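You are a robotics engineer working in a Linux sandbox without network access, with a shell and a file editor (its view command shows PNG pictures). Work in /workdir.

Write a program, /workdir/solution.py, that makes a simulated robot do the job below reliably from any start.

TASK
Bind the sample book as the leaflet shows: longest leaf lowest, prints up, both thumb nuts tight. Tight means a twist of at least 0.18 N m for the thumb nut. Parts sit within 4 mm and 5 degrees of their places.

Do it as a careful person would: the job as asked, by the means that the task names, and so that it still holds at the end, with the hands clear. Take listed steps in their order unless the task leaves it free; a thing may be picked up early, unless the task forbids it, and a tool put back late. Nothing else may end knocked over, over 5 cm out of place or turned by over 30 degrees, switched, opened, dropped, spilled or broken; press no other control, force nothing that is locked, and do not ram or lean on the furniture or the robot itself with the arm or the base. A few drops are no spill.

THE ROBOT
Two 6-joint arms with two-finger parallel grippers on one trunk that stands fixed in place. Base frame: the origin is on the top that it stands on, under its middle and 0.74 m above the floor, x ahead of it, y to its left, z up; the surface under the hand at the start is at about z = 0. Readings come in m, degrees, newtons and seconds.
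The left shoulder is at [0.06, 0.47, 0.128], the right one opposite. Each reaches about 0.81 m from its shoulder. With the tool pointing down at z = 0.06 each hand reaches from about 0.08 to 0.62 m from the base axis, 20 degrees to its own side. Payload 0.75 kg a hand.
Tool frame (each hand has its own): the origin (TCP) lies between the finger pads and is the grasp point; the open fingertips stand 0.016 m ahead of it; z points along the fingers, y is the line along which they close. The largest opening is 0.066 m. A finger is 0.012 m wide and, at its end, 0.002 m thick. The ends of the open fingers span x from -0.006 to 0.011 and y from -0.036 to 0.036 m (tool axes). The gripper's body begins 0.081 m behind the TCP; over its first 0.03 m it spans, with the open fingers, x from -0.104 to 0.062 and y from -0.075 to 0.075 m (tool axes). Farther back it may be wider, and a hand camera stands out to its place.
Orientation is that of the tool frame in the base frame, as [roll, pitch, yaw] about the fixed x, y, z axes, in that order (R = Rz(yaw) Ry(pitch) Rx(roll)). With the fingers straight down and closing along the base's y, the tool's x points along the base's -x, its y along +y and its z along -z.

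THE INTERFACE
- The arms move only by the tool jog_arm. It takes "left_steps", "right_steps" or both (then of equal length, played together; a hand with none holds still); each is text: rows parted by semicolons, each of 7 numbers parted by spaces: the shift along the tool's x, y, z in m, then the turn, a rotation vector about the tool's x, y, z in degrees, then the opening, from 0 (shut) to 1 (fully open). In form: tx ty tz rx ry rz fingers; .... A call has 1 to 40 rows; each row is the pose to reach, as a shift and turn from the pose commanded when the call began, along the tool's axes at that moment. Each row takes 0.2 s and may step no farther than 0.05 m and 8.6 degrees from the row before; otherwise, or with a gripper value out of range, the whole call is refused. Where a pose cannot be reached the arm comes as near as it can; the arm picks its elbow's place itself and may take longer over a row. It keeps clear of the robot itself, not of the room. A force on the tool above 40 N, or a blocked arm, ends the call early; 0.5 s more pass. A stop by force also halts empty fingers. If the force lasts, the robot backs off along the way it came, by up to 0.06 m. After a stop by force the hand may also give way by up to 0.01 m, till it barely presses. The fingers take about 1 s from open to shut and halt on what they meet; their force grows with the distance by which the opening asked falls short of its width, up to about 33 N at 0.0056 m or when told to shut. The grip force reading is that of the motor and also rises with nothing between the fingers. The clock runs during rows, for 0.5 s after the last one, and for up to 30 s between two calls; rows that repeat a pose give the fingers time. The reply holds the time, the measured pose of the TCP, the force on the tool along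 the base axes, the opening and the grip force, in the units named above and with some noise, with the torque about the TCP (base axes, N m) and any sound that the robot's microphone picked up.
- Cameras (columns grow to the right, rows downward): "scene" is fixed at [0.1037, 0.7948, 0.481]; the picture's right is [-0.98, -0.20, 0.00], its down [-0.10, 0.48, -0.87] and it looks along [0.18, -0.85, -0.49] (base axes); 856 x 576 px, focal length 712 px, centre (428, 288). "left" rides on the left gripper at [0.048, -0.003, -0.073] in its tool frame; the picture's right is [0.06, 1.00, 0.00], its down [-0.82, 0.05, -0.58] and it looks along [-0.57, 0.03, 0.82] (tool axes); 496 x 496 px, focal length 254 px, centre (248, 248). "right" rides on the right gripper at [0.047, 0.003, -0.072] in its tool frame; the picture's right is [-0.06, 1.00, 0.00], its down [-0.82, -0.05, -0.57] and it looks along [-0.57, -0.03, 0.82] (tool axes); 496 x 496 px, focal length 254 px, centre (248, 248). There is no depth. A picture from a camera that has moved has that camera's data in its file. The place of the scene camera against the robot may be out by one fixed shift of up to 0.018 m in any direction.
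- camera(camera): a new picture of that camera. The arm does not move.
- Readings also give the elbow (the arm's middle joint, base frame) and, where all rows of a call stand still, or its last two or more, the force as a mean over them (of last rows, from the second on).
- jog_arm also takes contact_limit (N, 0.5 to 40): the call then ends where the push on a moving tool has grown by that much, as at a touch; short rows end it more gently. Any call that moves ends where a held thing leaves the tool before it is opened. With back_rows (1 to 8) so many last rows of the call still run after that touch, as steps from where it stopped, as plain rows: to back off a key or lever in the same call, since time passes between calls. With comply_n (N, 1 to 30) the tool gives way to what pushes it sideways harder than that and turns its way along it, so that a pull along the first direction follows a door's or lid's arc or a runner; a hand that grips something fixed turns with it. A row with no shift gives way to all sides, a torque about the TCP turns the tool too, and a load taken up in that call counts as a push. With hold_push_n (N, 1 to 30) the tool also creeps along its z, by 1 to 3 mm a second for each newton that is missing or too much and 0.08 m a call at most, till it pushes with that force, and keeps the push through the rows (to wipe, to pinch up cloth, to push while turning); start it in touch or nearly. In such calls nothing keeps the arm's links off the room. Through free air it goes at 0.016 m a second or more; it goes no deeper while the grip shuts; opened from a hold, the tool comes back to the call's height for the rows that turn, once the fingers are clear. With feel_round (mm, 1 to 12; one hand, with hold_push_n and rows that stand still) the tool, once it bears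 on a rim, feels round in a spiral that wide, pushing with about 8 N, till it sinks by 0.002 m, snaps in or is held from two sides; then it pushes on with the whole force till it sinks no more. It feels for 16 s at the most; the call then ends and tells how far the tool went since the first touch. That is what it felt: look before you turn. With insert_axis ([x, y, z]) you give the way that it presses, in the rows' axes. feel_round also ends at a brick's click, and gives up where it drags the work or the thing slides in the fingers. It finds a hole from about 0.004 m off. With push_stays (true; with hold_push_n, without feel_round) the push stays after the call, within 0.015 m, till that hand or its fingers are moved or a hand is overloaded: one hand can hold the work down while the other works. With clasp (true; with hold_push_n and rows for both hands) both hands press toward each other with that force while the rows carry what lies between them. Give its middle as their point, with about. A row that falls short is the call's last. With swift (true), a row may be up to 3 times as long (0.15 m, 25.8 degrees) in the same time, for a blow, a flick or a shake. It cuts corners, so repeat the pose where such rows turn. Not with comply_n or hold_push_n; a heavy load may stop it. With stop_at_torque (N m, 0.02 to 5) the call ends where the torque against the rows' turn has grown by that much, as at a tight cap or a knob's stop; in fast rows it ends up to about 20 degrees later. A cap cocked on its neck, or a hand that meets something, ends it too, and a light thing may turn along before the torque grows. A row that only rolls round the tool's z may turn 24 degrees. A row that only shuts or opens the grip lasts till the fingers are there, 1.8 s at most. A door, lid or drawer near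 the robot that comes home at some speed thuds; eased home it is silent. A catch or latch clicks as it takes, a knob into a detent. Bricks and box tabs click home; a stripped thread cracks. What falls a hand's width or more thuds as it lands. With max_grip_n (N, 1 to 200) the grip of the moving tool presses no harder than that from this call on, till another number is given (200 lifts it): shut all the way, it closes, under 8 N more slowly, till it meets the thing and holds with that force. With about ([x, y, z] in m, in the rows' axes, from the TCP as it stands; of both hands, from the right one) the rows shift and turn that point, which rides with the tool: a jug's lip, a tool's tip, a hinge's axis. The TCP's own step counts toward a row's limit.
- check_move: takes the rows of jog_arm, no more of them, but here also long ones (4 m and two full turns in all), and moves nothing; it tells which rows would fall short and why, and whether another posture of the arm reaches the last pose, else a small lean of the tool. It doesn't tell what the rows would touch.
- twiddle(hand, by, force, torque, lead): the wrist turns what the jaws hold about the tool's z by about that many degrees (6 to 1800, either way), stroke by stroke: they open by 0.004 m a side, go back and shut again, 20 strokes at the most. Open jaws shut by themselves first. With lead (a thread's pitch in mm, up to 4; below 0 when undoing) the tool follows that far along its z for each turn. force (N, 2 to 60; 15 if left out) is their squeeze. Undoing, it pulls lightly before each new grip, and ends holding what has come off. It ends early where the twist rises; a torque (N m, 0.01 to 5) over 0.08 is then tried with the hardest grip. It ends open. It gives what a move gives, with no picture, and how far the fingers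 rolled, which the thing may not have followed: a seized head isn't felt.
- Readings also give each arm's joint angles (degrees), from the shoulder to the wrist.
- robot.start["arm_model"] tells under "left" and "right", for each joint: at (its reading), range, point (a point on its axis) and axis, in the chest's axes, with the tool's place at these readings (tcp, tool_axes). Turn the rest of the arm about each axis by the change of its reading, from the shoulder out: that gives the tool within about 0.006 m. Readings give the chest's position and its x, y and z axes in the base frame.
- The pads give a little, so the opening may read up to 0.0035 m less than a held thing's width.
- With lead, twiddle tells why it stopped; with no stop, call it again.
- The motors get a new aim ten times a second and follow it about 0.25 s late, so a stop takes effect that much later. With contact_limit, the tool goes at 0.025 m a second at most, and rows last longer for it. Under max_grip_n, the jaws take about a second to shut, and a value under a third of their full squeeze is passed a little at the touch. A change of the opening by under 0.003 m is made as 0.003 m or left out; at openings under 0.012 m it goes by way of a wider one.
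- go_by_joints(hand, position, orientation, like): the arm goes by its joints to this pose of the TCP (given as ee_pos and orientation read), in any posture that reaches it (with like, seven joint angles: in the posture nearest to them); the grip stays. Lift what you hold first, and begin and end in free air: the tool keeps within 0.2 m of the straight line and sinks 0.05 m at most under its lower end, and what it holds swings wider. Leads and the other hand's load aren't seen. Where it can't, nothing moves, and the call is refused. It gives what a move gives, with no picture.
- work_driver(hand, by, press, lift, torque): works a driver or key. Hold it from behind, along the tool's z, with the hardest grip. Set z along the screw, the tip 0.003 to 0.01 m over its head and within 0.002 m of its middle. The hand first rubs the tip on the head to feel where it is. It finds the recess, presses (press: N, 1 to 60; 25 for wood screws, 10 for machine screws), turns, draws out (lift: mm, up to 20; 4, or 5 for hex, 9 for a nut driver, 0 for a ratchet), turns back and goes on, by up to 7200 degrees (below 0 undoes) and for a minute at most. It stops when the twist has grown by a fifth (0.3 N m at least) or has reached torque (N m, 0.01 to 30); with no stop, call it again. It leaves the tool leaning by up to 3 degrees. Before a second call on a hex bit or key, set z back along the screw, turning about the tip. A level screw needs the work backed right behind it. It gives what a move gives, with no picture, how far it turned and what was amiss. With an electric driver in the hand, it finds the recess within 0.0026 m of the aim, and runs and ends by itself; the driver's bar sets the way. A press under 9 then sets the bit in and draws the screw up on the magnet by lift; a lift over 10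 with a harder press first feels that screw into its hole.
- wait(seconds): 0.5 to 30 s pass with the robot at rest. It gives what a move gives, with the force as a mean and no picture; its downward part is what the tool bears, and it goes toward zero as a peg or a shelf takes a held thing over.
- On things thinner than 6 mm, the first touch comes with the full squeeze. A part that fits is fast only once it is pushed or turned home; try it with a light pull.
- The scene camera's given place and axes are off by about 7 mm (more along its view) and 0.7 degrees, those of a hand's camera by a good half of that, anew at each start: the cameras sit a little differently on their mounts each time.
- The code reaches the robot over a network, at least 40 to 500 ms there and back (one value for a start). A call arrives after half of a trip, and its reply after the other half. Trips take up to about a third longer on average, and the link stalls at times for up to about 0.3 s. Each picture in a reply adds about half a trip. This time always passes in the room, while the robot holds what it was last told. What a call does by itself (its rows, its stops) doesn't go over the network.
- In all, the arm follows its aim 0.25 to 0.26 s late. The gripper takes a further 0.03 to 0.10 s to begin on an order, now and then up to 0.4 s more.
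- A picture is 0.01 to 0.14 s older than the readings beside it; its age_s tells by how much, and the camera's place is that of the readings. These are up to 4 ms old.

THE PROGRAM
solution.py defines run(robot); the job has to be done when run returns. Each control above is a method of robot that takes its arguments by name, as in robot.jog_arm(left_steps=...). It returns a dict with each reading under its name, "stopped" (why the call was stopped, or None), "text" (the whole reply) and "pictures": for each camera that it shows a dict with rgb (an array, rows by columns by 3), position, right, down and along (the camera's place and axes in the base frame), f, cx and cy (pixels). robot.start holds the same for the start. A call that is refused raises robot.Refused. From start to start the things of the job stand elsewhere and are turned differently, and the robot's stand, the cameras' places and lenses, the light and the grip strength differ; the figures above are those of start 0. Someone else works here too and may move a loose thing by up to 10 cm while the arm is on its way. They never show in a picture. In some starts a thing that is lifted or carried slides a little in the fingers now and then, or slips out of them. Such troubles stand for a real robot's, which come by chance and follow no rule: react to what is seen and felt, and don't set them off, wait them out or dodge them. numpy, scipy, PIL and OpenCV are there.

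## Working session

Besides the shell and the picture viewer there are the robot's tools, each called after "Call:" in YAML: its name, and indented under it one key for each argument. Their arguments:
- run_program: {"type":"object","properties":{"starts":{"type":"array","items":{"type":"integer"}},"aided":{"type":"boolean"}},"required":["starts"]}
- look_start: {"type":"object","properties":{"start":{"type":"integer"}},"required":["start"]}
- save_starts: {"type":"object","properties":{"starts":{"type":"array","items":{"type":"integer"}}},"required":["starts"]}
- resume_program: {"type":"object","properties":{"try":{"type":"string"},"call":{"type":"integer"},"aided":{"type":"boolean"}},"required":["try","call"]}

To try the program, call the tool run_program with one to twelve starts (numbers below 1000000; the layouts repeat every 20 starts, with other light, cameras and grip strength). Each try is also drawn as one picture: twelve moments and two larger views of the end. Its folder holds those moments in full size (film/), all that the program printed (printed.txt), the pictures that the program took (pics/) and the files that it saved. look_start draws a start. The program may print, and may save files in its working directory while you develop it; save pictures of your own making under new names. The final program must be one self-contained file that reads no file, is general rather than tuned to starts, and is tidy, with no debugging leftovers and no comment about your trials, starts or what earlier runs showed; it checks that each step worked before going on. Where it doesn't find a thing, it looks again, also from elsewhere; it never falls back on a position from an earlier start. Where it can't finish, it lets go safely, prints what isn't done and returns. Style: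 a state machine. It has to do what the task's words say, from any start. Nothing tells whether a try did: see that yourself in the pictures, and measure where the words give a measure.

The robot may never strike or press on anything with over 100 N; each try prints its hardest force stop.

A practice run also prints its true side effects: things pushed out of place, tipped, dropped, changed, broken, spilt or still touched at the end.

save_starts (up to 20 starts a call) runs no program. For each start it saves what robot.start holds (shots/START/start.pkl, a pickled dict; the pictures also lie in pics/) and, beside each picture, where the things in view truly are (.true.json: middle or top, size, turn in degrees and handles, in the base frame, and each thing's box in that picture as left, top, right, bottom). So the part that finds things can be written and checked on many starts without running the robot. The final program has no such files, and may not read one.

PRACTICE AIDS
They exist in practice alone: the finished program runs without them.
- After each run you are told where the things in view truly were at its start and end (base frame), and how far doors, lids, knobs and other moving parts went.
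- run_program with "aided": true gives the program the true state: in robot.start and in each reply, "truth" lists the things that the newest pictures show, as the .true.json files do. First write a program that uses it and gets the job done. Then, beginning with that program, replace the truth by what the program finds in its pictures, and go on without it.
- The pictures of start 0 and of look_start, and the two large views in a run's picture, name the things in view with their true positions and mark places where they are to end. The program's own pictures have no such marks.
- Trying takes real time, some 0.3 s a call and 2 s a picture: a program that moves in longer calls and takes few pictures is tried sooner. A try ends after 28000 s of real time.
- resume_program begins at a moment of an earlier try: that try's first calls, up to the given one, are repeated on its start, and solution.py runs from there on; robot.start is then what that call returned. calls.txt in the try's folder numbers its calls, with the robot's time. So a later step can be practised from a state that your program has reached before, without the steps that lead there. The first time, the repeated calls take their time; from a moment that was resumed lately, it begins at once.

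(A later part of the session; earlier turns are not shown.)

```bash
cd /workdir; wc -l src/*.py; cat src/a_head.py src/b_arm.py
```

```text
   86 src/a_head.py
  294 src/b_arm.py
  208 src/c_vision.py
  124 src/d_outline.py
  208 src/e_scene.py
  150 src/f_find.py
  131 src/g_plan.py
   61 src/h_look.py
  353 src/i_job.py
 1615 total
"""Binds the sample book: leaves (longest first), spacer collars, binding bar, thumb nuts.

Lengths are in mm and angles in degrees. The world frame lies on the table under the middle of the
book back, with y along the book and away from its posts. Each arm learns where it truly is in that
frame from the print on the book back, as its hand camera sees it.
"""
import contextlib
import functools
import itertools

import cv2
import numpy as np
from scipy import ndimage
from scipy.spatial.transform import Rotation

# ---------------------------------------------------------------- poses


def frame(rotation=None, shift=(0, 0, 0)):
    pose = np.eye(4)
    if rotation is not None:
        pose[:3, :3] = rotation
    pose[:3, 3] = shift
    return pose


def shifted(x=0.0, y=0.0, z=0.0):
    return frame(shift=(x, y, z))


def twist(motion):
    """Pose from a rotation vector and a shift."""
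    motion = np.asarray(motion, float)
    return frame(cv2.Rodrigues(np.radians(motion[:3]))[0], motion[3:])


def untwist(pose):
    return np.r_[Rotation.from_matrix(pose[:3, :3]).as_rotvec(degrees=True), pose[:3, 3]]


def inverse(pose):
    return frame(pose[:3, :3].T, -pose[:3, 3] @ pose[:3, :3])


def apply(pose, points):
    return np.asarray(points, float) @ pose[:3, :3].T + pose[:3, 3]


def flat(x, y, z=0.0, yaw=0.0):
    return twist([0, 0, yaw, x, y, z])


def yaw_of(pose):
    return np.degrees(np.arctan2(pose[1, 0], pose[0, 0]))


def tilt_of(pose):
    return np.degrees(np.arccos(np.clip(pose[2, 2], -1, 1)))


def wrapped(angle):
    return (angle + 180) % 360 - 180


def pointing_down(x, y, z, yaw, pitch=0.0):
    """Tool pose with its camera side towards yaw, and that side raised by pitch."""
    return flat(x, y, z, yaw) @ np.diag([1.0, -1, -1, 1]) @ twist([0, pitch, 0, 0, 0, 0])


def between(a, b, share):
    step = untwist(inverse(a) @ b)
    return a @ twist(step * share)


def box_corners(low, high):
    return np.array(list(itertools.product(*zip(low, high))), float)


def grid(xs, ys, z):
    return np.stack(np.broadcast_arrays(xs[:, None], ys[None, :], float(z)), -1)


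class Trouble(Exception):
    """A step did not work out."""


# ---------------------------------------------------------------- arms

JOINTS = [0, 1, 3, 4, 5, 6]
OPENING = 66.0
THREAD_PITCH = 1.25
CAMERA_MOUNTS = {
    "left": frame(Rotation.from_euler("xyz", [-35.1, 0, 86.6], degrees=True).as_matrix(), (48, -3, -73)),
    "right": frame(Rotation.from_euler("xyz", [-35.1, 0, 93.4], degrees=True).as_matrix(), (48, 3, -73)),
}


def camera_pose(picture):
    axes = np.c_[picture["right"], picture["down"], picture["along"]]
    return frame(Rotation.from_matrix(axes).as_matrix(), np.array(picture["position"]) * 1000)


def tool_reading(reply, side):
    turn = Rotation.from_euler("xyz", reply[side + "_orientation"], degrees=True)
    return frame(turn.as_matrix(), np.array(reply[side + "_ee_pos"]) * 1000)


class Chain:
    """The kinematics of one arm as the robot itself reckons them, in the base frame."""

    WEIGHT_CARRIED = 9.8 * np.array([.8, .9, .9]) * (np.arange(6)[:, None] <= [1, 2, 5])

    def __init__(self, model, chest):
        self.rest = np.array(model["at"])[JOINTS]
        self.limits = np.array(model["range"])[JOINTS]
        self.points = (np.array(model["point"])[JOINTS] + chest) * 1000
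        axes = np.array(model["axis"])[JOINTS]
        self.axes = axes / np.linalg.norm(axes, axis=1)[:, None]
        turn = Rotation.from_matrix(np.array(model["tool_axes"]).T)
        self.tool = frame(turn.as_matrix(), (np.array(model["tcp"]) + chest) * 1000)

    def links(self, joints):
        """Tool pose, and a point and the axis of each joint."""
        turn, shift = np.eye(3), np.zeros(3)
        points, axes = np.empty((6, 3)), np.empty((6, 3))
        for i, angle in enumerate(np.radians(joints - self.rest)):
            points[i], axes[i] = turn @ self.points[i] + shift, turn @ self.axes[i]
            turn = turn @ cv2.Rodrigues(self.axes[i] * angle)[0]
            shift = points[i] - turn @ self.points[i]
        return frame(turn, shift) @ self.tool, points, axes

    def forward(self, joints):
        return self.links(joints)[0]

    def load(self, joints):
        """Torque of the arm's own weight at each joint, in N m."""
        tool, points, axes = self.links(joints)
        masses = np.array([points[1] + points[2], points[2] + points[4], points[4] + tool[:3, 3]]) / 2
        lever = masses[None] - points[:, None]
        moment = axes[:, None, 1] * lever[..., 0] - axes[:, None, 0] * lever[..., 1]
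        return (moment * self.WEIGHT_CARRIED).sum(1) / 1000

    def solve(self, goal, seed):
        joints = np.array(seed, float)
        for _ in range(25):
            tool, points, axes = self.links(joints)
            turn = np.radians(untwist(goal @ inverse(tool))[:3])
            error = np.r_[goal[:3, 3] - tool[:3, 3], turn * 200]
            if np.linalg.norm(error) < .01:
                return joints
            slope = np.c_[np.cross(axes, tool[:3, 3] - points), axes * 200].T
            step = np.degrees(np.linalg.solve(slope.T @ slope + 5 * np.eye(6), slope.T @ error))
            joints += step * min(1, 30 / np.abs(step).max())
        return None

    def seed(self, goal):
        """Joint angles of the usual elbow-up posture, near to those that reach the goal."""
        tool, points, _ = self.links(self.rest)
        wrist = apply(goal @ inverse(tool), points[4])
        bearing = [np.degrees(np.arctan2(*(p - points[0])[1::-1])) for p in (points[4], wrist)]
        joints = np.array([self.rest[0] + wrapped(bearing[1] - bearing[0]) * self.axes[0, 2], 10, 70, 0, 100, 0])
        tool, _, axes = self.links(joints)
        joints[5] = wrapped((yaw_of(goal) - yaw_of(tool)) * np.sign(axes[5, 2]))
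        return joints


class Calibration:
    """Kalman filter from the joint readings to the true pose of the hand camera in the world.

    The rows of the state are: place of the base, joint offsets, joint sag for each N m, place of the
    camera on the hand, and joint play, which holds only as long as the joints move little.
    """

    SPREAD = np.array([[.1, .1, 5, 50, 50, 3], [.7, 1, 1, 3.5, 2, 3.5], [.01, .2, .3, .5, .5, .01],
                       [.4, .4, .4, 4, 4, 4], [.1, .1, .1, .15, .15, .15]])

    def __init__(self, chain, mount):
        self.chain, self.mount = chain, mount
        self.state = np.zeros((5, 6))
        self.covariance = np.diag(self.SPREAD.ravel() ** 2)
        self.joints = chain.rest

    @property
    def base(self):
        return twist(self.state[0])

    def camera(self, joints, state=None):
        base, offset, sag, mount, play = self.state if state is None else state
        tool = self.chain.forward(joints + offset + play + sag * self.chain.load(joints))
        return twist(base) @ tool @ twist(mount) @ self.mount

    def solve(self, camera, seed=None):
        """Joint readings at which the camera has this pose, or None."""
        base, offset, sag, mount, play = self.state
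        goal = inverse(twist(base)) @ camera @ inverse(twist(mount) @ self.mount)
        bent = self.chain.solve(goal, self.chain.seed(goal) if seed is None else seed)
        if bent is None:
            return None
        joints = bent - offset - play
        return joints - sag * self.chain.load(joints - sag * self.chain.load(joints))

    def moved_to(self, joints):
        kept = np.ones((5, 6))
        kept[4] = np.exp(-np.abs(joints - self.joints) / 3 - .03)
        self.joints = joints
        self.state *= kept
        self.covariance *= np.outer(kept, kept)
        self.covariance += np.diag(((1 - kept ** 2) * self.SPREAD ** 2).ravel())

    def _slope(self, state):
        back = inverse(self.camera(self.joints, state))
        steps = np.eye(30).reshape(30, 5, 6) * .01
        return np.array([untwist(self.camera(self.joints, state + step) @ back) / .01 for step in steps]).T

    def camera_covariance(self):
        slope = self._slope(self.state)
        return slope @ self.covariance @ slope.T

    def _gain(self, slope, noise):
        return self.covariance @ slope.T @ np.linalg.inv(slope @ self.covariance @ slope.T + noise)

    def observe_camera(self, camera, noise):
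        state = self.state
        for _ in range(3):
            slope = self._slope(state)
            gain = self._gain(slope, noise)
            miss = untwist(camera @ inverse(self.camera(self.joints, state))) + slope @ (state - self.state).ravel()
            state = self.state + (gain @ miss).reshape(5, 6)
        self.state = state
        self.covariance -= gain @ slope @ self.covariance

    def observe_row(self, row, value, spread):
        slope = np.eye(30)[6 * row:6 * row + 6]
        gain = self._gain(slope, np.diag(np.square(spread)))
        self.state = self.state + (gain @ (value - self.state[row])).reshape(5, 6)
        self.covariance -= gain @ slope @ self.covariance


class Arm:
    """Moves one arm to true poses in the world, making up for the friction in its soft joints."""

    STILL = np.array([.025, .03, .03, .08, .08, .2])
    MARGINS = np.array([[6, 6, 35, 6, 18, 6], [-6, -6, -8, -6, -5, -6]])

    def __init__(self, robot, side):
        start = robot.start
        self.robot, self.side = robot, side
        self.chain = Chain(start["arm_model"][side], np.array(start["chest position"]))
        self.limits = self.chain.limits.T + [[1], [-1]]
        self.limits[0, 4] = 10  # the wrist stays bent the same way
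        self.mount = CAMERA_MOUNTS[side]
        self.calibration = Calibration(self.chain, self.mount)
        self.given_mount = inverse(tool_reading(start, side)) @ camera_pose(start["pictures"][side])
        self.opening = OPENING
        self.held = self.grasp = None
        self.take_readings(start, anchor=True)
        self.sign = 1 if side == "left" else -1
        self.home = self.solve(pointing_down(260, 440 * self.sign, 250, 180))

    def take_readings(self, reply, anchor=False):
        rough = np.array(reply[self.side + "_joint angles"])[JOINTS]
        fine = self.chain.solve(tool_reading(reply, self.side), rough)
        self.joints = rough if fine is None else fine
        self.width = reply[self.side + "_gripper_width"] * 1000
        self.calibration.moved_to(self.joints)
        if anchor:
            self.aim, self.trim = self.joints.copy(), np.zeros(6)

    def tool(self, joints=None):
        return self.calibration.camera(self.joints if joints is None else joints) @ inverse(self.mount)

    def distance(self, pose):
        """How far a place is from the shoulder, seen from above."""
        return np.linalg.norm((apply(self.calibration.base, self.chain.points[0]) - pose[:3, 3])[:2])

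    def solve(self, tool, seed=None, margin=0.0):
        """Joint readings for this pose of the tool, or None. A margin of 1 keeps well off the joints' ends."""
        joints = self.calibration.solve(tool @ self.mount, seed)
        low, high = self.limits + margin * self.MARGINS
        return joints if joints is not None and ((low < joints) & (joints < high)).all() else None

    def joints_for(self, tool, seed=None):
        joints = self.solve(tool, seed)
        if joints is None:
            raise Trouble(f"a pose is out of the {self.side} arm's reach")
        return joints

    def _friction(self, joints):
        """How far each joint's aim has to lead it before it moves."""
        return np.array([.13, .17 + .08 * abs(self.chain.load(joints)[1]), .4, .18, .18, .15])

    def _jog(self, aims, **options):
        """Sends the aim through these joint angles."""
        poses = [self.chain.forward(self.aim)]
        dense = []
        for before, after in zip([self.aim] + aims, aims):
            for count in itertools.count(1):
                leg = [before + (after - before) * (k + 1) / count for k in range(count)]
                leg_poses = [self.chain.forward(aim) for aim in leg]
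                steps = np.array([untwist(inverse(a) @ b) for a, b in zip(poses[-1:] + leg_poses, leg_poses)])
                if np.linalg.norm(steps[:, :3], axis=1).max() < 8 and np.linalg.norm(steps[:, 3:], axis=1).max() < 36:
                    break
            dense += leg
            poses += leg_poses
        for first in range(0, len(dense), 40):
            rows = [np.r_[np.roll(untwist(inverse(poses[first]) @ pose), 3) / [1e3, 1e3, 1e3, 1, 1, 1],
                          self.opening / OPENING] for pose in poses[first + 1:first + 41]]
            text = "; ".join(" ".join(f"{value:.6f}" for value in row) for row in rows)
            reply = self.robot.jog_arm(**{self.side + "_steps": text}, **options)
            self.aim = dense[first + len(rows) - 1]
            self.take_readings(reply)
            if reply["stopped"] or np.abs(self.aim - self.joints).max() > 6:
                self.take_readings(reply, anchor=True)
                raise Trouble(f"the {self.side} arm was stopped ({reply['stopped']})")

    def follow(self, path, learn=True):
        """Goes through these joint readings; with learn, what is left over corrects later moves."""
        aims, before, lead = [], self.joints, self.aim - self.joints
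        for joints in path:
            moving = np.abs(joints - before) > self.STILL
            way = np.sign(joints - before)
            new_lead = np.where(moving, self.trim + way * self._friction(joints), lead)
            if np.abs(new_lead - lead).max() > .2:
                aims.append(before + new_lead)
            before, lead = np.where(moving, joints, before), new_lead
            aims.append(before + lead)
        self._jog(aims)
        if learn:
            self.trim = np.clip(self.trim + np.where(moving, before - self.joints, 0), -2, 2)

    def line(self, goal, step=12.0, learn=True):
        """Goes straight to a pose close by."""
        start = self.tool()
        count = int(np.linalg.norm(goal[:3, 3] - start[:3, 3]) / step) + 1
        path = [self.joints]
        for k in range(count):
            path.append(self.joints_for(between(start, goal, (k + 1) / count), path[-1]))
        self.follow(path[1:], learn)

    def settle(self, goal, tolerance=.5, tries=4):
        """Goes straight to a pose in free air and corrects until it is met."""
        for _ in range(tries):
            miss = untwist(inverse(self.tool()) @ goal)
            if np.linalg.norm(miss[3:]) < tolerance and np.linalg.norm(miss[:3]) < tolerance:
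                break
            self.line(goal)

    def rise(self, height):
        """Goes straight up, or lifts the whole arm where that is out of reach."""
        goal = shifted(z=height) @ self.tool()
        if self.solve(goal, self.joints) is not None:
            self.line(goal, learn=False)
        else:
            self.follow([self.joints - [0, np.degrees(height / self.distance(goal)), 0, 0, 0, 0]], learn=False)

    def grips(self, part):
        return abs(self.width + 1.5 - part.width) < 3.5

    def fingers(self, opening, force=200):
        self.opening = opening
        self._jog([self.aim] * 2, max_grip_n=force)

    def twiddle(self, **options):
        """Screws on what lies between the fingers. Gives how far they rolled and why they stopped."""
        reply = self.robot.twiddle(hand=self.side, lead=THREAD_PITCH, **options)
        self.take_readings(reply, anchor=True)
        self.opening = self.width
        log("   twiddle", options, reply.get("fingers rolled"), reply.get("strokes"), reply["stopped"], "w %.1f" % self.width)  #D
        return reply.get("fingers rolled", 0), reply["stopped"] or ""

    def picture(self):
        data = self.robot.camera(camera=self.side)["pictures"][self.side]
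        joints = self.chain.solve(camera_pose(data) @ inverse(self.given_mount), self.joints)
        if joints is not None:
            self.joints = self.calibration.joints = joints
        picture = Picture(data, self.calibration.camera(self.joints))
        picture.hide_fingers(self.tool(), self.width)
        return picture
```

```bash
cd /workdir; cat src/i_job.py
```

```text
# ---------------------------------------------------------------- the job

# Tool poses (x, y, z, yaw, pitch) of the left hand; those of the right one are their mirror images.
FIRST_VIEWS = [(255, 150, 230, 90, 10), (260, 90, 250, 180, 20), (330, 130, 250, 45, 10)]  # base frame
BOOK_VIEWS = [(0, 30, 140, 90, 15), (20, 30, 130, 180, 10), (-10, 40, 110, -90, 10), (0, 70, 190, -120, 20)]
TABLE_VIEWS = [(x, y, 250, yaw, 25) for x, y, yaw in (  # base frame
    (220, 80, 180), (340, 120, 180), (380, 320, -135), (340, 240, 45), (340, 480, 180), (380, 160, -90),
    (340, 320, 45), (180, 120, 180), (380, 400, 90), (340, 120, 45), (180, 240, 180), (380, 240, 90))]
AIM_TOLERANCE = {"leaf": 1.3, "bar": 1.0, "collar": .8, "nut": .7}
GRIP_FORCE = 20
TIGHT = .25
MOST_TROUBLES = 6


def view_for(arm, view):
    x, y, z, yaw, pitch = view
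    return pointing_down(x, y * arm.sign, z, yaw * arm.sign, pitch)


class Job:
    """The state machine. Each state does one step, checks it, and gives the state that follows."""

    def __init__(self, robot):
        self.robot, self.scene = robot, Scene()
        self.arms = [Arm(robot, side) for side in ("left", "right")]
        self.planner = Planner(self.scene, self.arms)
        self.uncalibrated = list(self.arms)
        self.arm = self.part = self.grasp = self.goal = None
        self.failed, self.troubles = None, 0

    def run(self):
        state = self.calibrate
        while state:
            trace(self, state)  #D
            try:
                state = state()
            except (Trouble, self.robot.Refused) as trouble:
                print(f"While in {state.__name__}: {trouble}")
                log("TROUBLE", state.__name__, trouble, [arm.width for arm in self.arms])  #D
                self.failed, self.troubles = state, self.troubles + 1
                if self.troubles > MOST_TROUBLES:
                    state = self.give_up
                elif self.arm:
                    state = self.recover

    # ------------------------------------------------------------ moving and looking

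    def park(self, arm):
        if np.abs(arm.joints - arm.home).max() > 5:
            arm.follow(self.planner.route(arm, arm.tool(arm.home)))

    def travel(self, arm, goal):
        for other in self.arms:
            if other is not arm:
                self.park(other)
        arm.follow(self.planner.route(arm, goal))

    def pictures_from(self, views):
        for arm, tool in views:
            if arm.solve(tool) is not None and self.planner.room(arm, tool) > 20:
                self.travel(arm, tool)
                yield arm.picture()

    def table_views(self, views, arms=None):
        return [(arm, arm.calibration.base @ view_for(arm, view)) for arm in arms or self.arms for view in views]

    def find_book(self, arm):
        """Finds where the arm's base is in the world, and gives the picture that told it."""
        for view in FIRST_VIEWS:
            arm.calibration = Calibration(arm.chain, CAMERA_MOUNTS[arm.side])
            arm.follow([arm.joints_for(view_for(arm, view))])
            picture = arm.picture()
            camera, share = find_board(picture)
            if share > .5:
                yaw = yaw_of(camera @ inverse(picture.camera))
                shift = camera[:3, 3] - apply(flat(0, 0, 0, yaw), picture.camera[:3, 3])
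                arm.calibration.state[0] = [0, 0, yaw, *shift[:2], 0]
                if take_print(arm, picture, picture.free, camera, 4000):
                    return picture
        raise Trouble("the book back was not found")

    def holding_at(self, height):
        """The tool's pose with the held part over its goal and at this height."""
        return shifted(z=height - self.goal[2, 3]) @ self.goal @ self.arm.grasp

    def held_pose(self):
        pose = see_held(self.arm, look_at_book(self.arm, self.scene))
        log("  at", untwist(inverse(self.goal) @ pose), "z %.1f" % pose[2, 3], "w %.1f" % self.arm.width)  #D
        return pose

    def let_go(self, pose, opening):
        self.part.pose, self.arm.held = pose, None
        self.arm.fingers(min(OPENING, opening))

    def straddle_nut(self, offset):
        """Sets the open fingers round the nut on its post, and gives how far it is above its seat."""
        arm, nut = self.arm, self.part
        arm.fingers(nut.gape)
        arm.follow([arm.joints_for(shifted(z=6) @ nut.pose @ self.grasp)])
        tries = [(nut.pose, (.5, .5, 1, 1, 1, 2.5)), (shifted(z=3) @ self.goal, (1, 1, 1, 1.5, 1.5, 4))]
        pose = see(look_at_book(arm, self.scene), nut, tries)
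        if pose is None or nut.offset(pose, self.goal) > 2.5:
            raise Trouble("the nut is not on its post")
        nut.pose = shifted(*pose[:3, 3] - self.goal[:3, 3]) @ self.goal
        arm.settle(nut.pose @ self.grasp @ shifted(-offset), .8)
        log("  nut", pose[:3, 3] - nut.seat[:3, 3], "hand", untwist(inverse(nut.pose @ self.grasp) @ arm.tool()))  #D
        return pose[2, 3] - self.goal[2, 3]

    # ------------------------------------------------------------ states: getting ready

    def calibrate(self):
        """Teaches one arm where it is, and where its camera sits, from several views of the book back."""
        for arm in self.arms:
            arm.follow([arm.home])
        arm = self.uncalibrated[0]
        pictures = [self.find_book(arm)]
        for view in BOOK_VIEWS:
            joints = arm.solve(view_for(arm, view), margin=.3)
            if joints is not None:
                arm.follow([joints])
                pictures.append(arm.picture())
                camera, share = find_board(pictures[-1])
                if share > .3:
                    take_print(arm, pictures[-1], pictures[-1].free, camera, 4000)
        nominal = CAMERA_MOUNTS[arm.side]
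        mount = fit_camera_mount(pictures, nominal)
        log(arm.side, "mount row", arm.calibration.state[3], "fingers say", mount is not None and untwist(mount @ inverse(nominal)))  #D
        if mount is not None:
            arm.calibration.observe_row(3, untwist(mount @ inverse(nominal)), [.3, .3, .3, .7, .7, .7])
        arm.mount = twist(arm.calibration.state[3]) @ nominal if mount is None else mount
        self.scene.trunk = [Solid(arm.calibration.base, (-radius, -radius, 0), (radius, radius, top), cylinder=True)
                            for radius, top in ((48, 70), (33, 900))]
        log("base", arm.calibration.state[0])  #D
        self.uncalibrated.remove(arm)
        return self.calibrate if self.uncalibrated else self.survey

    def survey(self):
        """Looks over the table for the leaflet, which stands in the way, and for all parts."""
        pictures = list(self.pictures_from(self.table_views(TABLE_VIEWS[:4], self.arms[::-1])))
        self.scene.leaflet = find_leaflet(pictures)
        log("leaflet", [(s.pose[:3, 3], yaw_of(s.pose), s.high[1]) for s in self.scene.leaflet])  #D
        search = Search(self.scene)
        while pictures:
            search.read(pictures.pop())
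        further = self.pictures_from(self.table_views(TABLE_VIEWS[4:7]) + self.table_views(TABLE_VIEWS[7:]))
        while search.missing() and (picture := next(further, None)):
            search.read(picture)
        search.accept(Search.LIKELY)
        return self.choose

    def search(self):
        """Looks for the part in turn where it was last, and then all over the table."""
        part, search = self.part, Search(self.scene)
        near = [] if part.lost_at is None else self.planner.views_of(part.lost_at)
        for views in (near, self.table_views(TABLE_VIEWS)):
            for picture in self.pictures_from(views):
                search.read(picture)
                if part.pose is not None:
                    return self.choose
            search.accept(Search.LIKELY)
            if part.pose is not None:
                return self.choose
        self.troubles += MOST_TROUBLES // 2
        raise Trouble(f"the {part} was not found")

    # ------------------------------------------------------------ states: one part after the other

    def choose(self):
        part = next((part for part in self.scene.parts if not part.placed), None)
        if part is not self.part:
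            self.part, self.arm, self.troubles = part, None, 0
        if part is None:
            return self.finish
        if part.pose is None:
            return self.search
        if self.arm and part.kind == "nut" and part.offset(part.pose, part.seat) < 3:
            return self.run_down
        self.arm, self.grasp, part.pose, self.goal = self.planner.plan(part)
        log("PLAN", part, self.arm.side, "yaw %d tilt %d" % (yaw_of(self.grasp), 180 - tilt_of(self.grasp)), part.pose[:3, 3], "%.0f" % yaw_of(part.pose), self.goal[:3, 3], "%.0f" % yaw_of(self.goal))  #D
        return self.reach

    def reach(self):
        """Lowers the open fingers round the part, by sight."""
        arm, part = self.arm, self.part
        planned = part.pose
        self.travel(arm, shifted(z=HOVER) @ planned @ self.grasp)
        arm.fingers(part.gape)
        for height, spreads in ((18, [(.7, .7, 3, 4, 4, 4), (3, 3, 5, 9, 9, 7)]),
                                (0, [(.5, .5, 1, 1.5, 1.5, 1.5), (2, 2, 3, 4, 4, 3)])):
            pose = see(arm.picture(), part, [(part.pose, spread) for spread in spreads])
            if pose is None:
                part.lose(part.pose)
                raise Trouble(f"the {part} is not where it was")
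            part.pose = pose
            if part.offset(pose, planned) > 15:
                raise Trouble(f"the {part} has moved")
            arm.line(shifted(z=height) @ pose @ self.grasp, 6)
            log("   miss", untwist(inverse(part.pose) @ arm.tool() @ inverse(self.grasp)))  #D
        arm.settle(part.pose @ self.grasp, 1, 2)
        return self.grip

    def grip(self):
        arm, part = self.arm, self.part
        arm.fingers(0, GRIP_FORCE)
        log("   grip width %.1f" % arm.width, untwist(inverse(part.pose) @ arm.tool() @ inverse(self.grasp)))  #D
        if not arm.grips(part):
            raise Trouble(f"the {part} was not gripped")
        arm.held, arm.grasp = part, self.grasp
        arm.line(shifted(z=HOVER - 10) @ arm.tool())
        see_held(arm, arm.picture())
        return self.aim if on_book(self.goal) else self.put_down

    def put_down(self):
        """Sets the part down beside the book, to take it anew."""
        arm, part = self.arm, self.part
        self.travel(arm, self.holding_at(self.goal[2, 3] + HOVER))
        with contextlib.suppress(Trouble):
            see_held(arm, arm.picture())
        arm.line(self.holding_at(self.goal[2, 3] + 4), 6)
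        arm.line(self.holding_at(self.goal[2, 3] - 2), 3, learn=False)
        self.let_go(self.goal, part.width + 10)
        arm.rise(HOVER)
        return self.choose

    def aim(self):
        """Brings the part's holes just over their pins or posts."""
        arm, part = self.arm, self.part
        self.travel(arm, self.holding_at(CRUISE))
        self.held_pose()
        arm.line(self.holding_at(part.entry + 7), 6)
        self.held_pose()
        for _ in range(4):
            arm.settle(self.holding_at(part.entry + 3), .6)
            pose = self.held_pose()
            if part.offset(pose, self.goal) < AIM_TOLERANCE[part.kind] and tilt_of(pose) < 2:
                break
        return self.start_nut if part.kind == "nut" else self.slide_on

    def slide_on(self):
        """Lowers the part over its pins or posts, and lets it go just above its seat."""
        arm, part = self.arm, self.part
        for depth in (6, 9):
            arm.line(self.holding_at(part.entry - depth), 2, learn=False)
            if self.held_pose()[2, 3] < part.entry - 3:
                break
        else:
            raise Trouble(f"the {part} does not go on")
        for _ in range(2):
            height = self.goal[2, 3] + 1 + max(0, -apply(arm.grasp, FINGERTIP_CORNERS)[:, 2].min())
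            arm.line(self.holding_at(height), 4, learn=False)
            if self.held_pose()[2, 3] < height + 4:
                break
        self.let_go(self.goal, part.width + 8)
        arm.line(self.holding_at(CRUISE - 10))
        return self.inspect

    def inspect(self):
        """Looks from above whether the part is on its seat, or the nut on its post."""
        part = self.part
        tries = [(self.goal, (1, 1, 2, 1.5, 1.5, 2)), (shifted(z=6) @ self.goal, (3, 3, 3, 3, 3, 6))]
        part.pose = see(look_at_book(self.arm, self.scene), part, tries)
        if part.pose is None:
            part.lose(self.goal)
            raise Trouble(f"the {part} is not on its seat")
        log("  seat", untwist(inverse(self.goal) @ part.pose))  #D
        height = part.pose[2, 3] - self.goal[2, 3]
        if part.offset(part.pose, self.goal) > 3 or (part.kind != "nut" and (height > 3.5 or tilt_of(part.pose) > 4)):
            raise Trouble(f"the {part} does not sit right")
        part.placed = part.kind != "nut"
        part.pose = self.goal if part.placed else shifted(z=height) @ self.goal
        return self.choose

    def start_nut(self):
        """Sets the nut on its post and turns it on to the thread."""
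        arm, nut = self.arm, self.part
        arm.line(self.holding_at(nut.entry - 3.5), 2, learn=False)
        if nut.offset(self.held_pose(), self.goal) > 2:
            raise Trouble("the nut has missed its post")
        nut.pose, arm.held = shifted(z=POST_TOP - 1 - self.goal[2, 3]) @ self.goal, None
        arm.twiddle(by=300, force=12, torque=TIGHT)
        return self.run_down

    def run_down(self):
        """Spins the nut down its post until it meets the bar."""
        arm, nut = self.arm, self.part
        stopped = False
        for _ in range(8):
            if self.straddle_nut(1) < 2 and stopped:
                return self.tighten
            rolled, stopped = arm.twiddle(by=800, force=12, torque=TIGHT)
            nut.pose = shifted(z=-rolled / 360 * THREAD_PITCH) @ nut.pose
        raise Trouble("the nut does not run down")

    def tighten(self):
        """Turns the nut with the hardest grip until it bears the twist without giving way."""
        arm, nut = self.arm, self.part
        for _ in range(5):
            self.straddle_nut(2.5)
            rolled, why = arm.twiddle(by=40, force=60, torque=TIGHT)
            if "torque asked for" in why and rolled < 25:
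                arm.fingers(nut.gape)
                arm.rise(30)
                nut.placed = True
                return self.choose
        raise Trouble("the nut does not get tight")

    def finish(self):
        for arm in self.arms:
            self.park(arm)
        print("The book is bound.")
        return None

    # ------------------------------------------------------------ states: when a step has failed

    def recover(self):
        """Gets the hand clear, and goes on from what has become of the part."""
        arm, part = self.arm, self.part
        if arm.held and arm.grips(part):
            arm.rise(max(10, CRUISE - (arm.tool() @ inverse(arm.grasp))[2, 3]))
            if on_book(self.goal) and self.troubles % 2:
                return self.aim
            self.goal = self.planner.resting_place(arm)
            return self.put_down
        below = arm.tool() @ inverse(self.grasp)
        if arm.held:
            arm.held = None
            part.lose(below)
        arm.fingers(max(part.gape, arm.width))
        arm.rise(max(5, CRUISE - below[2, 3]))
        last = part.lost_at if part.pose is None else part.pose
        if on_book(self.goal) and part.offset(last, self.goal) < 15 and self.failed != self.inspect:
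            self.travel(arm, shifted(z=CRUISE - self.goal[2, 3]) @ self.goal @ self.grasp)
            return self.inspect
        return self.choose

    def give_up(self):
        """Lets go of what is held close to the table, gets the hands clear and tells what is left."""
        for arm in self.arms:
            with contextlib.suppress(Trouble, self.robot.Refused):
                if arm.held:
                    self.goal = self.planner.resting_place(arm)
                    self.put_down()
            with contextlib.suppress(Trouble, self.robot.Refused):
                arm.held = None
                arm.fingers(OPENING)
                arm.rise(HOVER)
                self.park(arm)
        print("Not done:", ", ".join(str(part) for part in self.scene.parts if not part.placed) or "parking the hands")
        return None


def run(robot):
    Job(robot).run()
```

```bash
cd /workdir; cat src/c_vision.py src/d_outline.py
```

```text
# ---------------------------------------------------------------- pictures

FINGERTIP = 16.25


def finger_outline(width, sign):
    """Corners of a finger as its hand camera sees them, in the tool frame: outer edge, tip, inner edge."""
    corners = np.array([[17.03, 19.25, -25.1], [8.3, 2.42, FINGERTIP], [8.55, -.12, FINGERTIP],
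                        [-1.39, -.12, FINGERTIP], [-20.22, 5.22, -35.1]])
    return (corners + [0, width / 2, 0]) * [1, sign, 1]


def sample(image, pixels, border=cv2.BORDER_CONSTANT):
    pixels = np.clip(pixels, -1e4, 1e4).astype(np.float32)
    return cv2.remap(image, pixels[..., 0], pixels[..., 1], cv2.INTER_LINEAR, borderMode=border)


def blurred(image, sigma):
    return cv2.GaussianBlur(image.astype(np.float32), (0, 0), sigma)


def local_mean(image, weight, sigma):
    return blurred(image * weight, sigma) / (blurred(weight, sigma) + 1e-6)


class Picture:
    """A hand camera's picture, with the camera's pose in the world and the pixels that show the scene."""

    def __init__(self, data, camera):
        self.rgb = np.asarray(data["rgb"], np.float32)
        self.log = np.log(self.rgb @ np.float32([.3, .6, .1]) + 8)
        self.focal, self.middle = data["f"], np.array([data["cx"], data["cy"]]) - .5
        self.camera = camera
        self.free = np.zeros(self.rgb.shape[:2], np.float32)
        self.free[2:-18, 2:-2] = 1

    def smooth(self):
        return blurred(self.rgb, .6)

    def ridges(self):
        """Strength of colour edges (0 to 1) at each pixel, as a vector at twice the angle of their normal."""
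        down, right = (slope / (self.smooth.mean(2, keepdims=True) + 60) for slope in np.gradient(self.smooth, axis=(0, 1)))
        ridges = np.dstack([(right ** 2 - down ** 2).sum(2), 2 * (right * down).sum(2)])
        return ridges / ((right ** 2 + down ** 2).sum(2, keepdims=True) + .07 ** 2)

    def project(self, points, camera=None):
        seen = apply(inverse(self.camera if camera is None else camera), points)
        return self.focal * seen[..., :2] / np.maximum(seen[..., 2:], 1) + self.middle

    def hide_fingers(self, tool, width):
        for sign in (-1, 1):
            outer, *tip, inner = self.project(apply(tool, finger_outline(width, sign)))
            outline = [tip[0] + 6 * (outer - tip[0]), *tip, tip[2] + 8 * (inner - tip[2])]
            self._blank(self.free, np.array(outline + [[outline[0][0], outline[-1][1]]]), 5)

    def without(self, solids):
        """The free pixels less those that these solids, given by their corners, may cover."""
        free = self.free.copy()
        for corners in solids:
            self._blank(free, self.project(corners), 3)
        return free

    @staticmethod
    def _blank(mask, pixels, margin):
        hull = cv2.convexHull(np.clip(pixels, -2e4, 2e4).round().astype(np.int32))
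        cv2.fillConvexPoly(mask, hull, 0)
        cv2.polylines(mask, [hull], True, 0, 2 * margin)


# ---------------------------------------------------------------- the print on the book back

BOARD_TOP = 14.0
BOARD_HALF = np.array([58.0, 118.0])
PRINT_PERIOD = np.array([45.623, 26.189])
PRINT_PHASE = np.array([12.996, 14.891])
PRINT_WAVES = [(7, 7, -139), (2, 2, 119), (8, 8, 105), (6, 6, 103), (3, 5, -87), (4, 4, -78), (1, 3, 75),
               (9, 9, -72), (3, 1, 72), (5, 3, -53), (9, 5, 43), (3, 7, -33), (6, 4, 33), (7, 5, 33),
               (9, 7, 32), (6, 8, -30), (1, 9, 29), (10, 2, -28), (13, 3, -27), (7, 9, 25)]


def lozenge_print(points, blur):
    """Brightness of the book back's lozenge print at points of the world, blurred by so many mm."""
    phase = np.arange(128) / 128 * 2 * np.pi
    tile = sum(size * np.exp(-2 * np.sum((np.pi * blur * np.array([h, k]) / PRINT_PERIOD) ** 2))
               * np.outer(np.cos(k * phase), np.cos(h * phase)) for h, k, size in PRINT_WAVES)
    cells = (points[..., :2] - PRINT_PHASE) / PRINT_PERIOD % 1 * 128
    return sample((tile / tile.std()).astype(np.float32), cells, cv2.BORDER_WRAP)


def print_match(seen, model, weight, sigma):
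    """Local correlation between a picture of the board's plane and the print."""
    spread = local_mean(seen * seen, weight, sigma) + 1e-4
    return local_mean(seen * model, weight, sigma) / np.sqrt(spread * local_mean(model * model, weight, sigma) + 1e-9)


def align_print(picture, free, camera, covariance, low, high, blurs):
    """Refines the camera's pose on the print between the corners low and high.

    Gives the pose, the information that the picture holds on it, and the matching area in square mm.
    """
    prior, stiffness = camera, np.linalg.inv(covariance)
    for blur in blurs:
        cell = max(.6, blur / 2)
        points = grid(np.arange(low[0], high[0], cell), np.arange(low[1], high[1], cell), BOARD_TOP)
        weight = (sample(free, picture.project(points, camera)) > .99).astype(np.float32)
        if weight.sum() * cell ** 2 < 300:
            return prior, np.zeros((6, 6)), 0.0
        model = lozenge_print(points, np.hypot(blur, .25))
        along_x, along_y = (slope[weight > 0] for slope in np.gradient(model, cell))
        model = model - local_mean(model, weight, 5 / cell)
        used = points[weight > 0]
        for _ in range(4):
            seen = local_mean(sample(picture.log, picture.project(points, camera)), weight, blur / cell)
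            seen -= local_mean(seen, weight, 5 / cell)
            match = print_match(seen, model, weight, 5 / cell)[weight > 0]
            gain = np.sqrt(local_mean(seen ** 2, weight, 8 / cell) / (local_mean(model ** 2, weight, 8 / cell) + 1e-6))
            error = (seen / (gain + .002) - model)[weight > 0]
            ray = used - camera[:3, 3]
            pull = np.c_[along_x, along_y, -(along_x * ray[:, 0] + along_y * ray[:, 1]) / ray[:, 2]]
            slope = np.c_[np.radians(np.cross(used, pull)), pull]
            trust = np.clip(match + .3, .1, 1) ** 3 / (1 + error ** 2) * (cell / (4 + 4 * blur)) ** 2
            information = (slope.T * trust) @ slope
            pull_back = stiffness @ untwist(camera @ inverse(prior))
            camera = twist(np.linalg.solve(information + stiffness, (slope.T * trust) @ error - pull_back)) @ camera
    return camera, information, float((match > .55).sum() * cell ** 2)


def slide_onto_print(picture, free, reach):
    """The camera's pose, shifted by up to reach to where the picture best matches the print."""
    cell, pad = 1.0, int(reach)
    xs, ys = (np.arange(-half - pad, half + pad, cell) for half in BOARD_HALF)
    points = grid(xs, ys, BOARD_TOP)
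    pixels = picture.project(points[pad:-pad, pad:-pad])
    weight = (sample(free, pixels) > .99).astype(np.float32)
    seen = local_mean(sample(picture.log, pixels), weight, 1)
    seen = np.clip(seen - local_mean(seen, weight, 4), -.15, .15) * weight
    column, row = cv2.minMaxLoc(cv2.matchTemplate(lozenge_print(points, 1), seen, cv2.TM_CCORR))[3]
    return shifted(row - pad, column - pad) @ picture.camera


def print_guesses(picture):
    """Places and turns of the world frame that fit a patch of the picture to the print, best first."""
    cell, radius = 1.5, 33
    x, y = picture.camera[:2, 3]
    xs, ys = np.arange(x - 330, x + 330, cell), np.arange(y - 330, y + 330, cell)
    pixels = picture.project(grid(xs, ys, BOARD_TOP))
    weight = sample(picture.free, pixels)
    seen = local_mean(sample(picture.log, pixels), weight, 1.5 / cell)
    seen = (seen - local_mean(seen, weight, 4 / cell)) * weight
    seen /= np.sqrt(blurred(seen ** 2, 8 / cell)) + .005
    span = np.arange(-radius, radius + .1, cell)
    patch = grid(span, span, 0)
    guesses = []
    for yaw in range(0, 180, 5):
        model = lozenge_print(apply(flat(*PRINT_PHASE, 0, -yaw), patch), 1.5) * (np.linalg.norm(patch, axis=2) < radius)
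        _, score, _, (column, row) = cv2.minMaxLoc(cv2.matchTemplate(seen, model, cv2.TM_CCORR))
        guesses.append((score, flat(xs[row] + radius, ys[column] + radius, 0, yaw) @ shifted(*-PRINT_PHASE)))
    return [guess for _, guess in sorted(guesses, key=lambda pair: -pair[0])[:4]]


def place_outline(picture, camera):
    """Of the frames that the repeating print allows, the one whose board best covers the print seen.

    Gives the camera's pose in that frame and the share of the board that shows the print.
    """
    cell = 1.25
    span = np.arange(-260, 260, cell)
    points = grid(span, span, BOARD_TOP)
    pixels = picture.project(points, camera)
    weight = sample(picture.free, pixels)
    seen = local_mean(sample(picture.log, pixels), weight, 1 / cell)
    seen -= local_mean(seen, weight, 4 / cell)
    match = print_match(seen, lozenge_print(points, 1.2), weight, 3 / cell) * weight
    size = tuple((2 * BOARD_HALF[::-1] / cell).round().astype(int))
    cover, shown = cv2.blur(match - .3 * weight, size), cv2.blur(np.float32(match > .4), size)
    options = []
    for i, j, yaw in itertools.product(range(-6, 7), range(-12, 13), (0, 180)):
        if (i + j) % 2 == 0:
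            board = flat(*(PRINT_PHASE + PRINT_PERIOD * [i, j] / 2), 0, yaw) @ shifted(*-PRINT_PHASE)
            row, column = ((board[:2, 3] - span[0]) / cell).round().astype(int)
            options.append((cover[row, column], shown[row, column], board))
    _, share, board = max(options, key=lambda option: option[0])
    return inverse(board) @ camera, share


def find_board(picture):
    """The camera's pose in the world from one picture, and the share of the board seen; or None, 0."""
    loose = np.diag(np.square([4, 4, 6, 25, 25, 15]))
    best = None, 0.0
    for guess in print_guesses(picture):
        camera = inverse(guess) @ picture.camera
        for radius, blurs in ((33, (2, 1.2)), (55, (2, 1.2))):
            camera, _, area = align_print(picture, picture.free, camera, loose,
                                          PRINT_PHASE - radius, PRINT_PHASE + radius, blurs)
        if area < 2000:
            continue
        for _ in range(2):
            camera, share = place_outline(picture, camera)
            camera, _, _ = align_print(picture, picture.free, camera, loose, 2 - BOARD_HALF, BOARD_HALF - 2, (2, 1))
        if share > best[1]:
            best = camera, share
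        if share > .7:
            break
    return best


# ---------------------------------------------------------------- fitting outlines to pictures


def strokes(corners, length):
    """Short strokes along a line of corners. An outline has its material on its left, as the camera sees it."""
    runs = [np.linspace(a, b, max(1, round(np.linalg.norm(np.subtract(b, a)) / length)) + 1)
            for a, b in zip(corners, corners[1:])]
    return np.concatenate([np.stack([run[:-1], run[1:]], 1) for run in runs])


def arc(x, y, z, radius, first, last, count):
    angles = np.radians(np.linspace(first, last, count + 1))
    radius = radius / np.cos((angles[1] - angles[0]) / 2)
    return strokes(np.c_[x + radius * np.cos(angles), y + radius * np.sin(angles), np.full(count + 1, z)], 1e3)


class OutlineFit:
    """The pose at which a thing's outline best matches a picture, near to a given pose.

    spread tells how far off that pose may be (turns and shifts along the thing's own axes); face holds
    points of the thing from which its colours are learnt.
    """

    def __init__(self, picture, free, outline, face, pose, spread):
        self.picture, self.free, self.outline = picture, free, outline
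        self.start = self.pose = pose
        self.spread = np.array(spread, float)
        self.seen = self.hit = np.zeros(len(outline), bool)
        self.contrast = 0.0
        pixels = picture.project(apply(pose, face))
        colours = sample(picture.rgb, pixels[None])[0][sample(free, pixels[None])[0] > .99]
        if len(colours) > 10:
            self._search(colours)
            self._refine()

    def _linearised(self):
        """Middle and outward normal of each stroke in the picture, and how the middles move with the pose."""
        ends = self.picture.project(apply(self.pose, self.outline))
        along = ends[:, 1] - ends[:, 0]
        normals = np.c_[-along[:, 1], along[:, 0]] / (np.linalg.norm(along, axis=1)[:, None] + 1e-9)
        points = self.outline.mean(1)
        middles = self.picture.project(apply(self.pose, points))
        moved = [self.picture.project(apply(self.pose @ twist(step), points)) for step in np.eye(6) * .1]
        return middles, normals, (np.stack(moved, -1) - middles[..., None]) / .1

    def _likeness(self, colours, middles, normals):
        """For each pixel, how well its colour goes with the thing's rather than with what is round it."""
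        around = (middles[:, None] + normals[:, None] * np.arange(-24, 25, 2)[:, None]).reshape(1, -1, 2)
        around = sample(self.picture.rgb, around, cv2.BORDER_REPLICATE)[0]
        own, both = (ndimage.gaussian_filter(np.histogramdd(pixels, 20, [(0, 256)] * 3)[0], .8) / len(pixels)
                     for pixels in (colours, around))
        cells = (self.picture.rgb * (20 / 256)).astype(int)
        return np.minimum(own / (both + 2e-4), 1)[cells[..., 0], cells[..., 1], cells[..., 2]].astype(np.float32)

    def _search(self, colours):
        rng = np.random.default_rng(0)
        covariance = np.diag(self.spread ** 2)
        likeness = self._likeness(colours, *self._linearised()[:2])
        for _ in range(9):
            middles, normals, slopes = self._linearised()
            motions = np.r_[np.zeros((1, 6)), rng.multivariate_normal(np.zeros(6), covariance, 400)]
            pixels = middles + np.einsum("nij,kj->kni", slopes, motions)
            scatter = np.median(np.einsum("kni,ni->kn", pixels - middles, normals).std(0))
            blur = float(np.clip(.4 * scatter, .7, 5))
            ridges = sample(blurred(self.picture.ridges, blur), pixels) * (1 + .4 * blur)
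            across = ridges[..., 0] * (normals[:, 0] ** 2 - normals[:, 1] ** 2) + 2 * ridges[..., 1] * normals.prod(1)
            soft, step = blurred(likeness, blur), normals * (1.5 + blur)
            fall = sample(soft, pixels - step) - sample(soft, pixels + step)
            free = sample(self.free, pixels)
            drift = (untwist(inverse(self.start) @ self.pose) + motions) / self.spread
            scores = ((across + fall) * free).sum(1) / (free.sum(1) + 10) - .004 * (drift ** 2).sum(1)
            best = motions[np.argsort(-scores)[:30]]
            self.pose = self.pose @ twist(best[:10].mean(0))
            covariance = .15 * covariance + 1.2 * np.cov(best.T)
        self.contrast = float((fall[0] * free[0]).sum() / (free[0].sum() + 10))

    def _refine(self):
        offsets = np.arange(-4, 4.01, .25)
        stiffness = np.diag(np.r_[self.spread, .25] ** -2)
        for window in (2, 1.2, .8, .8):
            middles, normals, slopes = self._linearised()
            pixels = middles[:, None] + normals[:, None] * offsets[:, None]
            profile = sample(self.picture.smooth, pixels)
            rise = np.linalg.norm(profile[:, 4:] - profile[:, :-4], axis=2) / (profile.mean((1, 2))[:, None] + 60)
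            places = offsets[3:-3]
            peaks = (rise[:, 1:-1] >= rise[:, :-2]) & (rise[:, 1:-1] > rise[:, 2:])
            pick = np.argmax(peaks * rise[:, 1:-1] * np.exp(-.5 * (places / (1.5 * window)) ** 2), 1)
            before, top, after = (rise[np.arange(len(pick)), pick + k] for k in range(3))
            miss = places[pick] + np.clip(.125 * (after - before) / (2 * top - before - after + 1e-6), -.2, .2)
            self.seen = sample(self.free, middles[None])[0] > .99
            strength = self.seen * peaks.any(1) * top / (top + .06)
            slope = np.c_[np.einsum("ni,nij->nj", normals, slopes), np.ones(len(miss))]
            drift, step = np.r_[untwist(inverse(self.start) @ self.pose), 0], np.zeros(7)
            for _ in range(5):
                weight = strength / (1 + ((miss - slope @ step) / (.5 * window)) ** 2) ** 2 / .6 ** 2
                step = np.linalg.solve((slope.T * weight) @ slope + stiffness,
                                       (slope.T * weight) @ miss - stiffness @ drift)
            self.pose = self.pose @ twist(step[:6])
            self.hit = (strength > .3) & (np.abs(miss - slope @ step) < .7)

    def share(self, which=slice(None)):
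        """Share of these strokes, where they are in view, that lie on an edge in the picture."""
        return self.hit[which].sum() / (self.seen[which].sum() + 1)


def fit_camera_mount(pictures, mount):
    """The camera's true pose on its hand, from the open fingers' outline in its pictures; or None."""
    brightest = np.max([picture.rgb for picture in pictures], 0)
    data = dict(rgb=brightest, f=pictures[0].focal, cx=pictures[0].middle[0] + .5, cy=pictures[0].middle[1] + .5)
    picture = Picture(data, mount)
    corners = [finger_outline(OPENING, sign) for sign in (-1, 1)]
    edges = [strokes(line, 1.5) for finger in corners for line in (finger[:2], finger[2:])]
    half = len(edges) // 2
    outline = np.concatenate([edge[:, ::-1] for edge in edges[:half]] + edges[half:])
    face = np.concatenate([np.linspace(finger[1:4].mean(0), finger[[0, 4]].mean(0), 40)[15:] for finger in corners])
    centred = shifted(*-mount[:3, 3])
    for start in np.r_[np.zeros((1, 3)), 4 * np.eye(3), -4 * np.eye(3)]:
        fit = OutlineFit(picture, picture.free, apply(centred, outline), apply(centred, face),
                         shifted(*mount[:3, 3] + start), [.35, .35, .35, 4, 4, 4])
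        if fit.share() > .8:
            return inverse(fit.pose @ centred) @ mount
    return None
```

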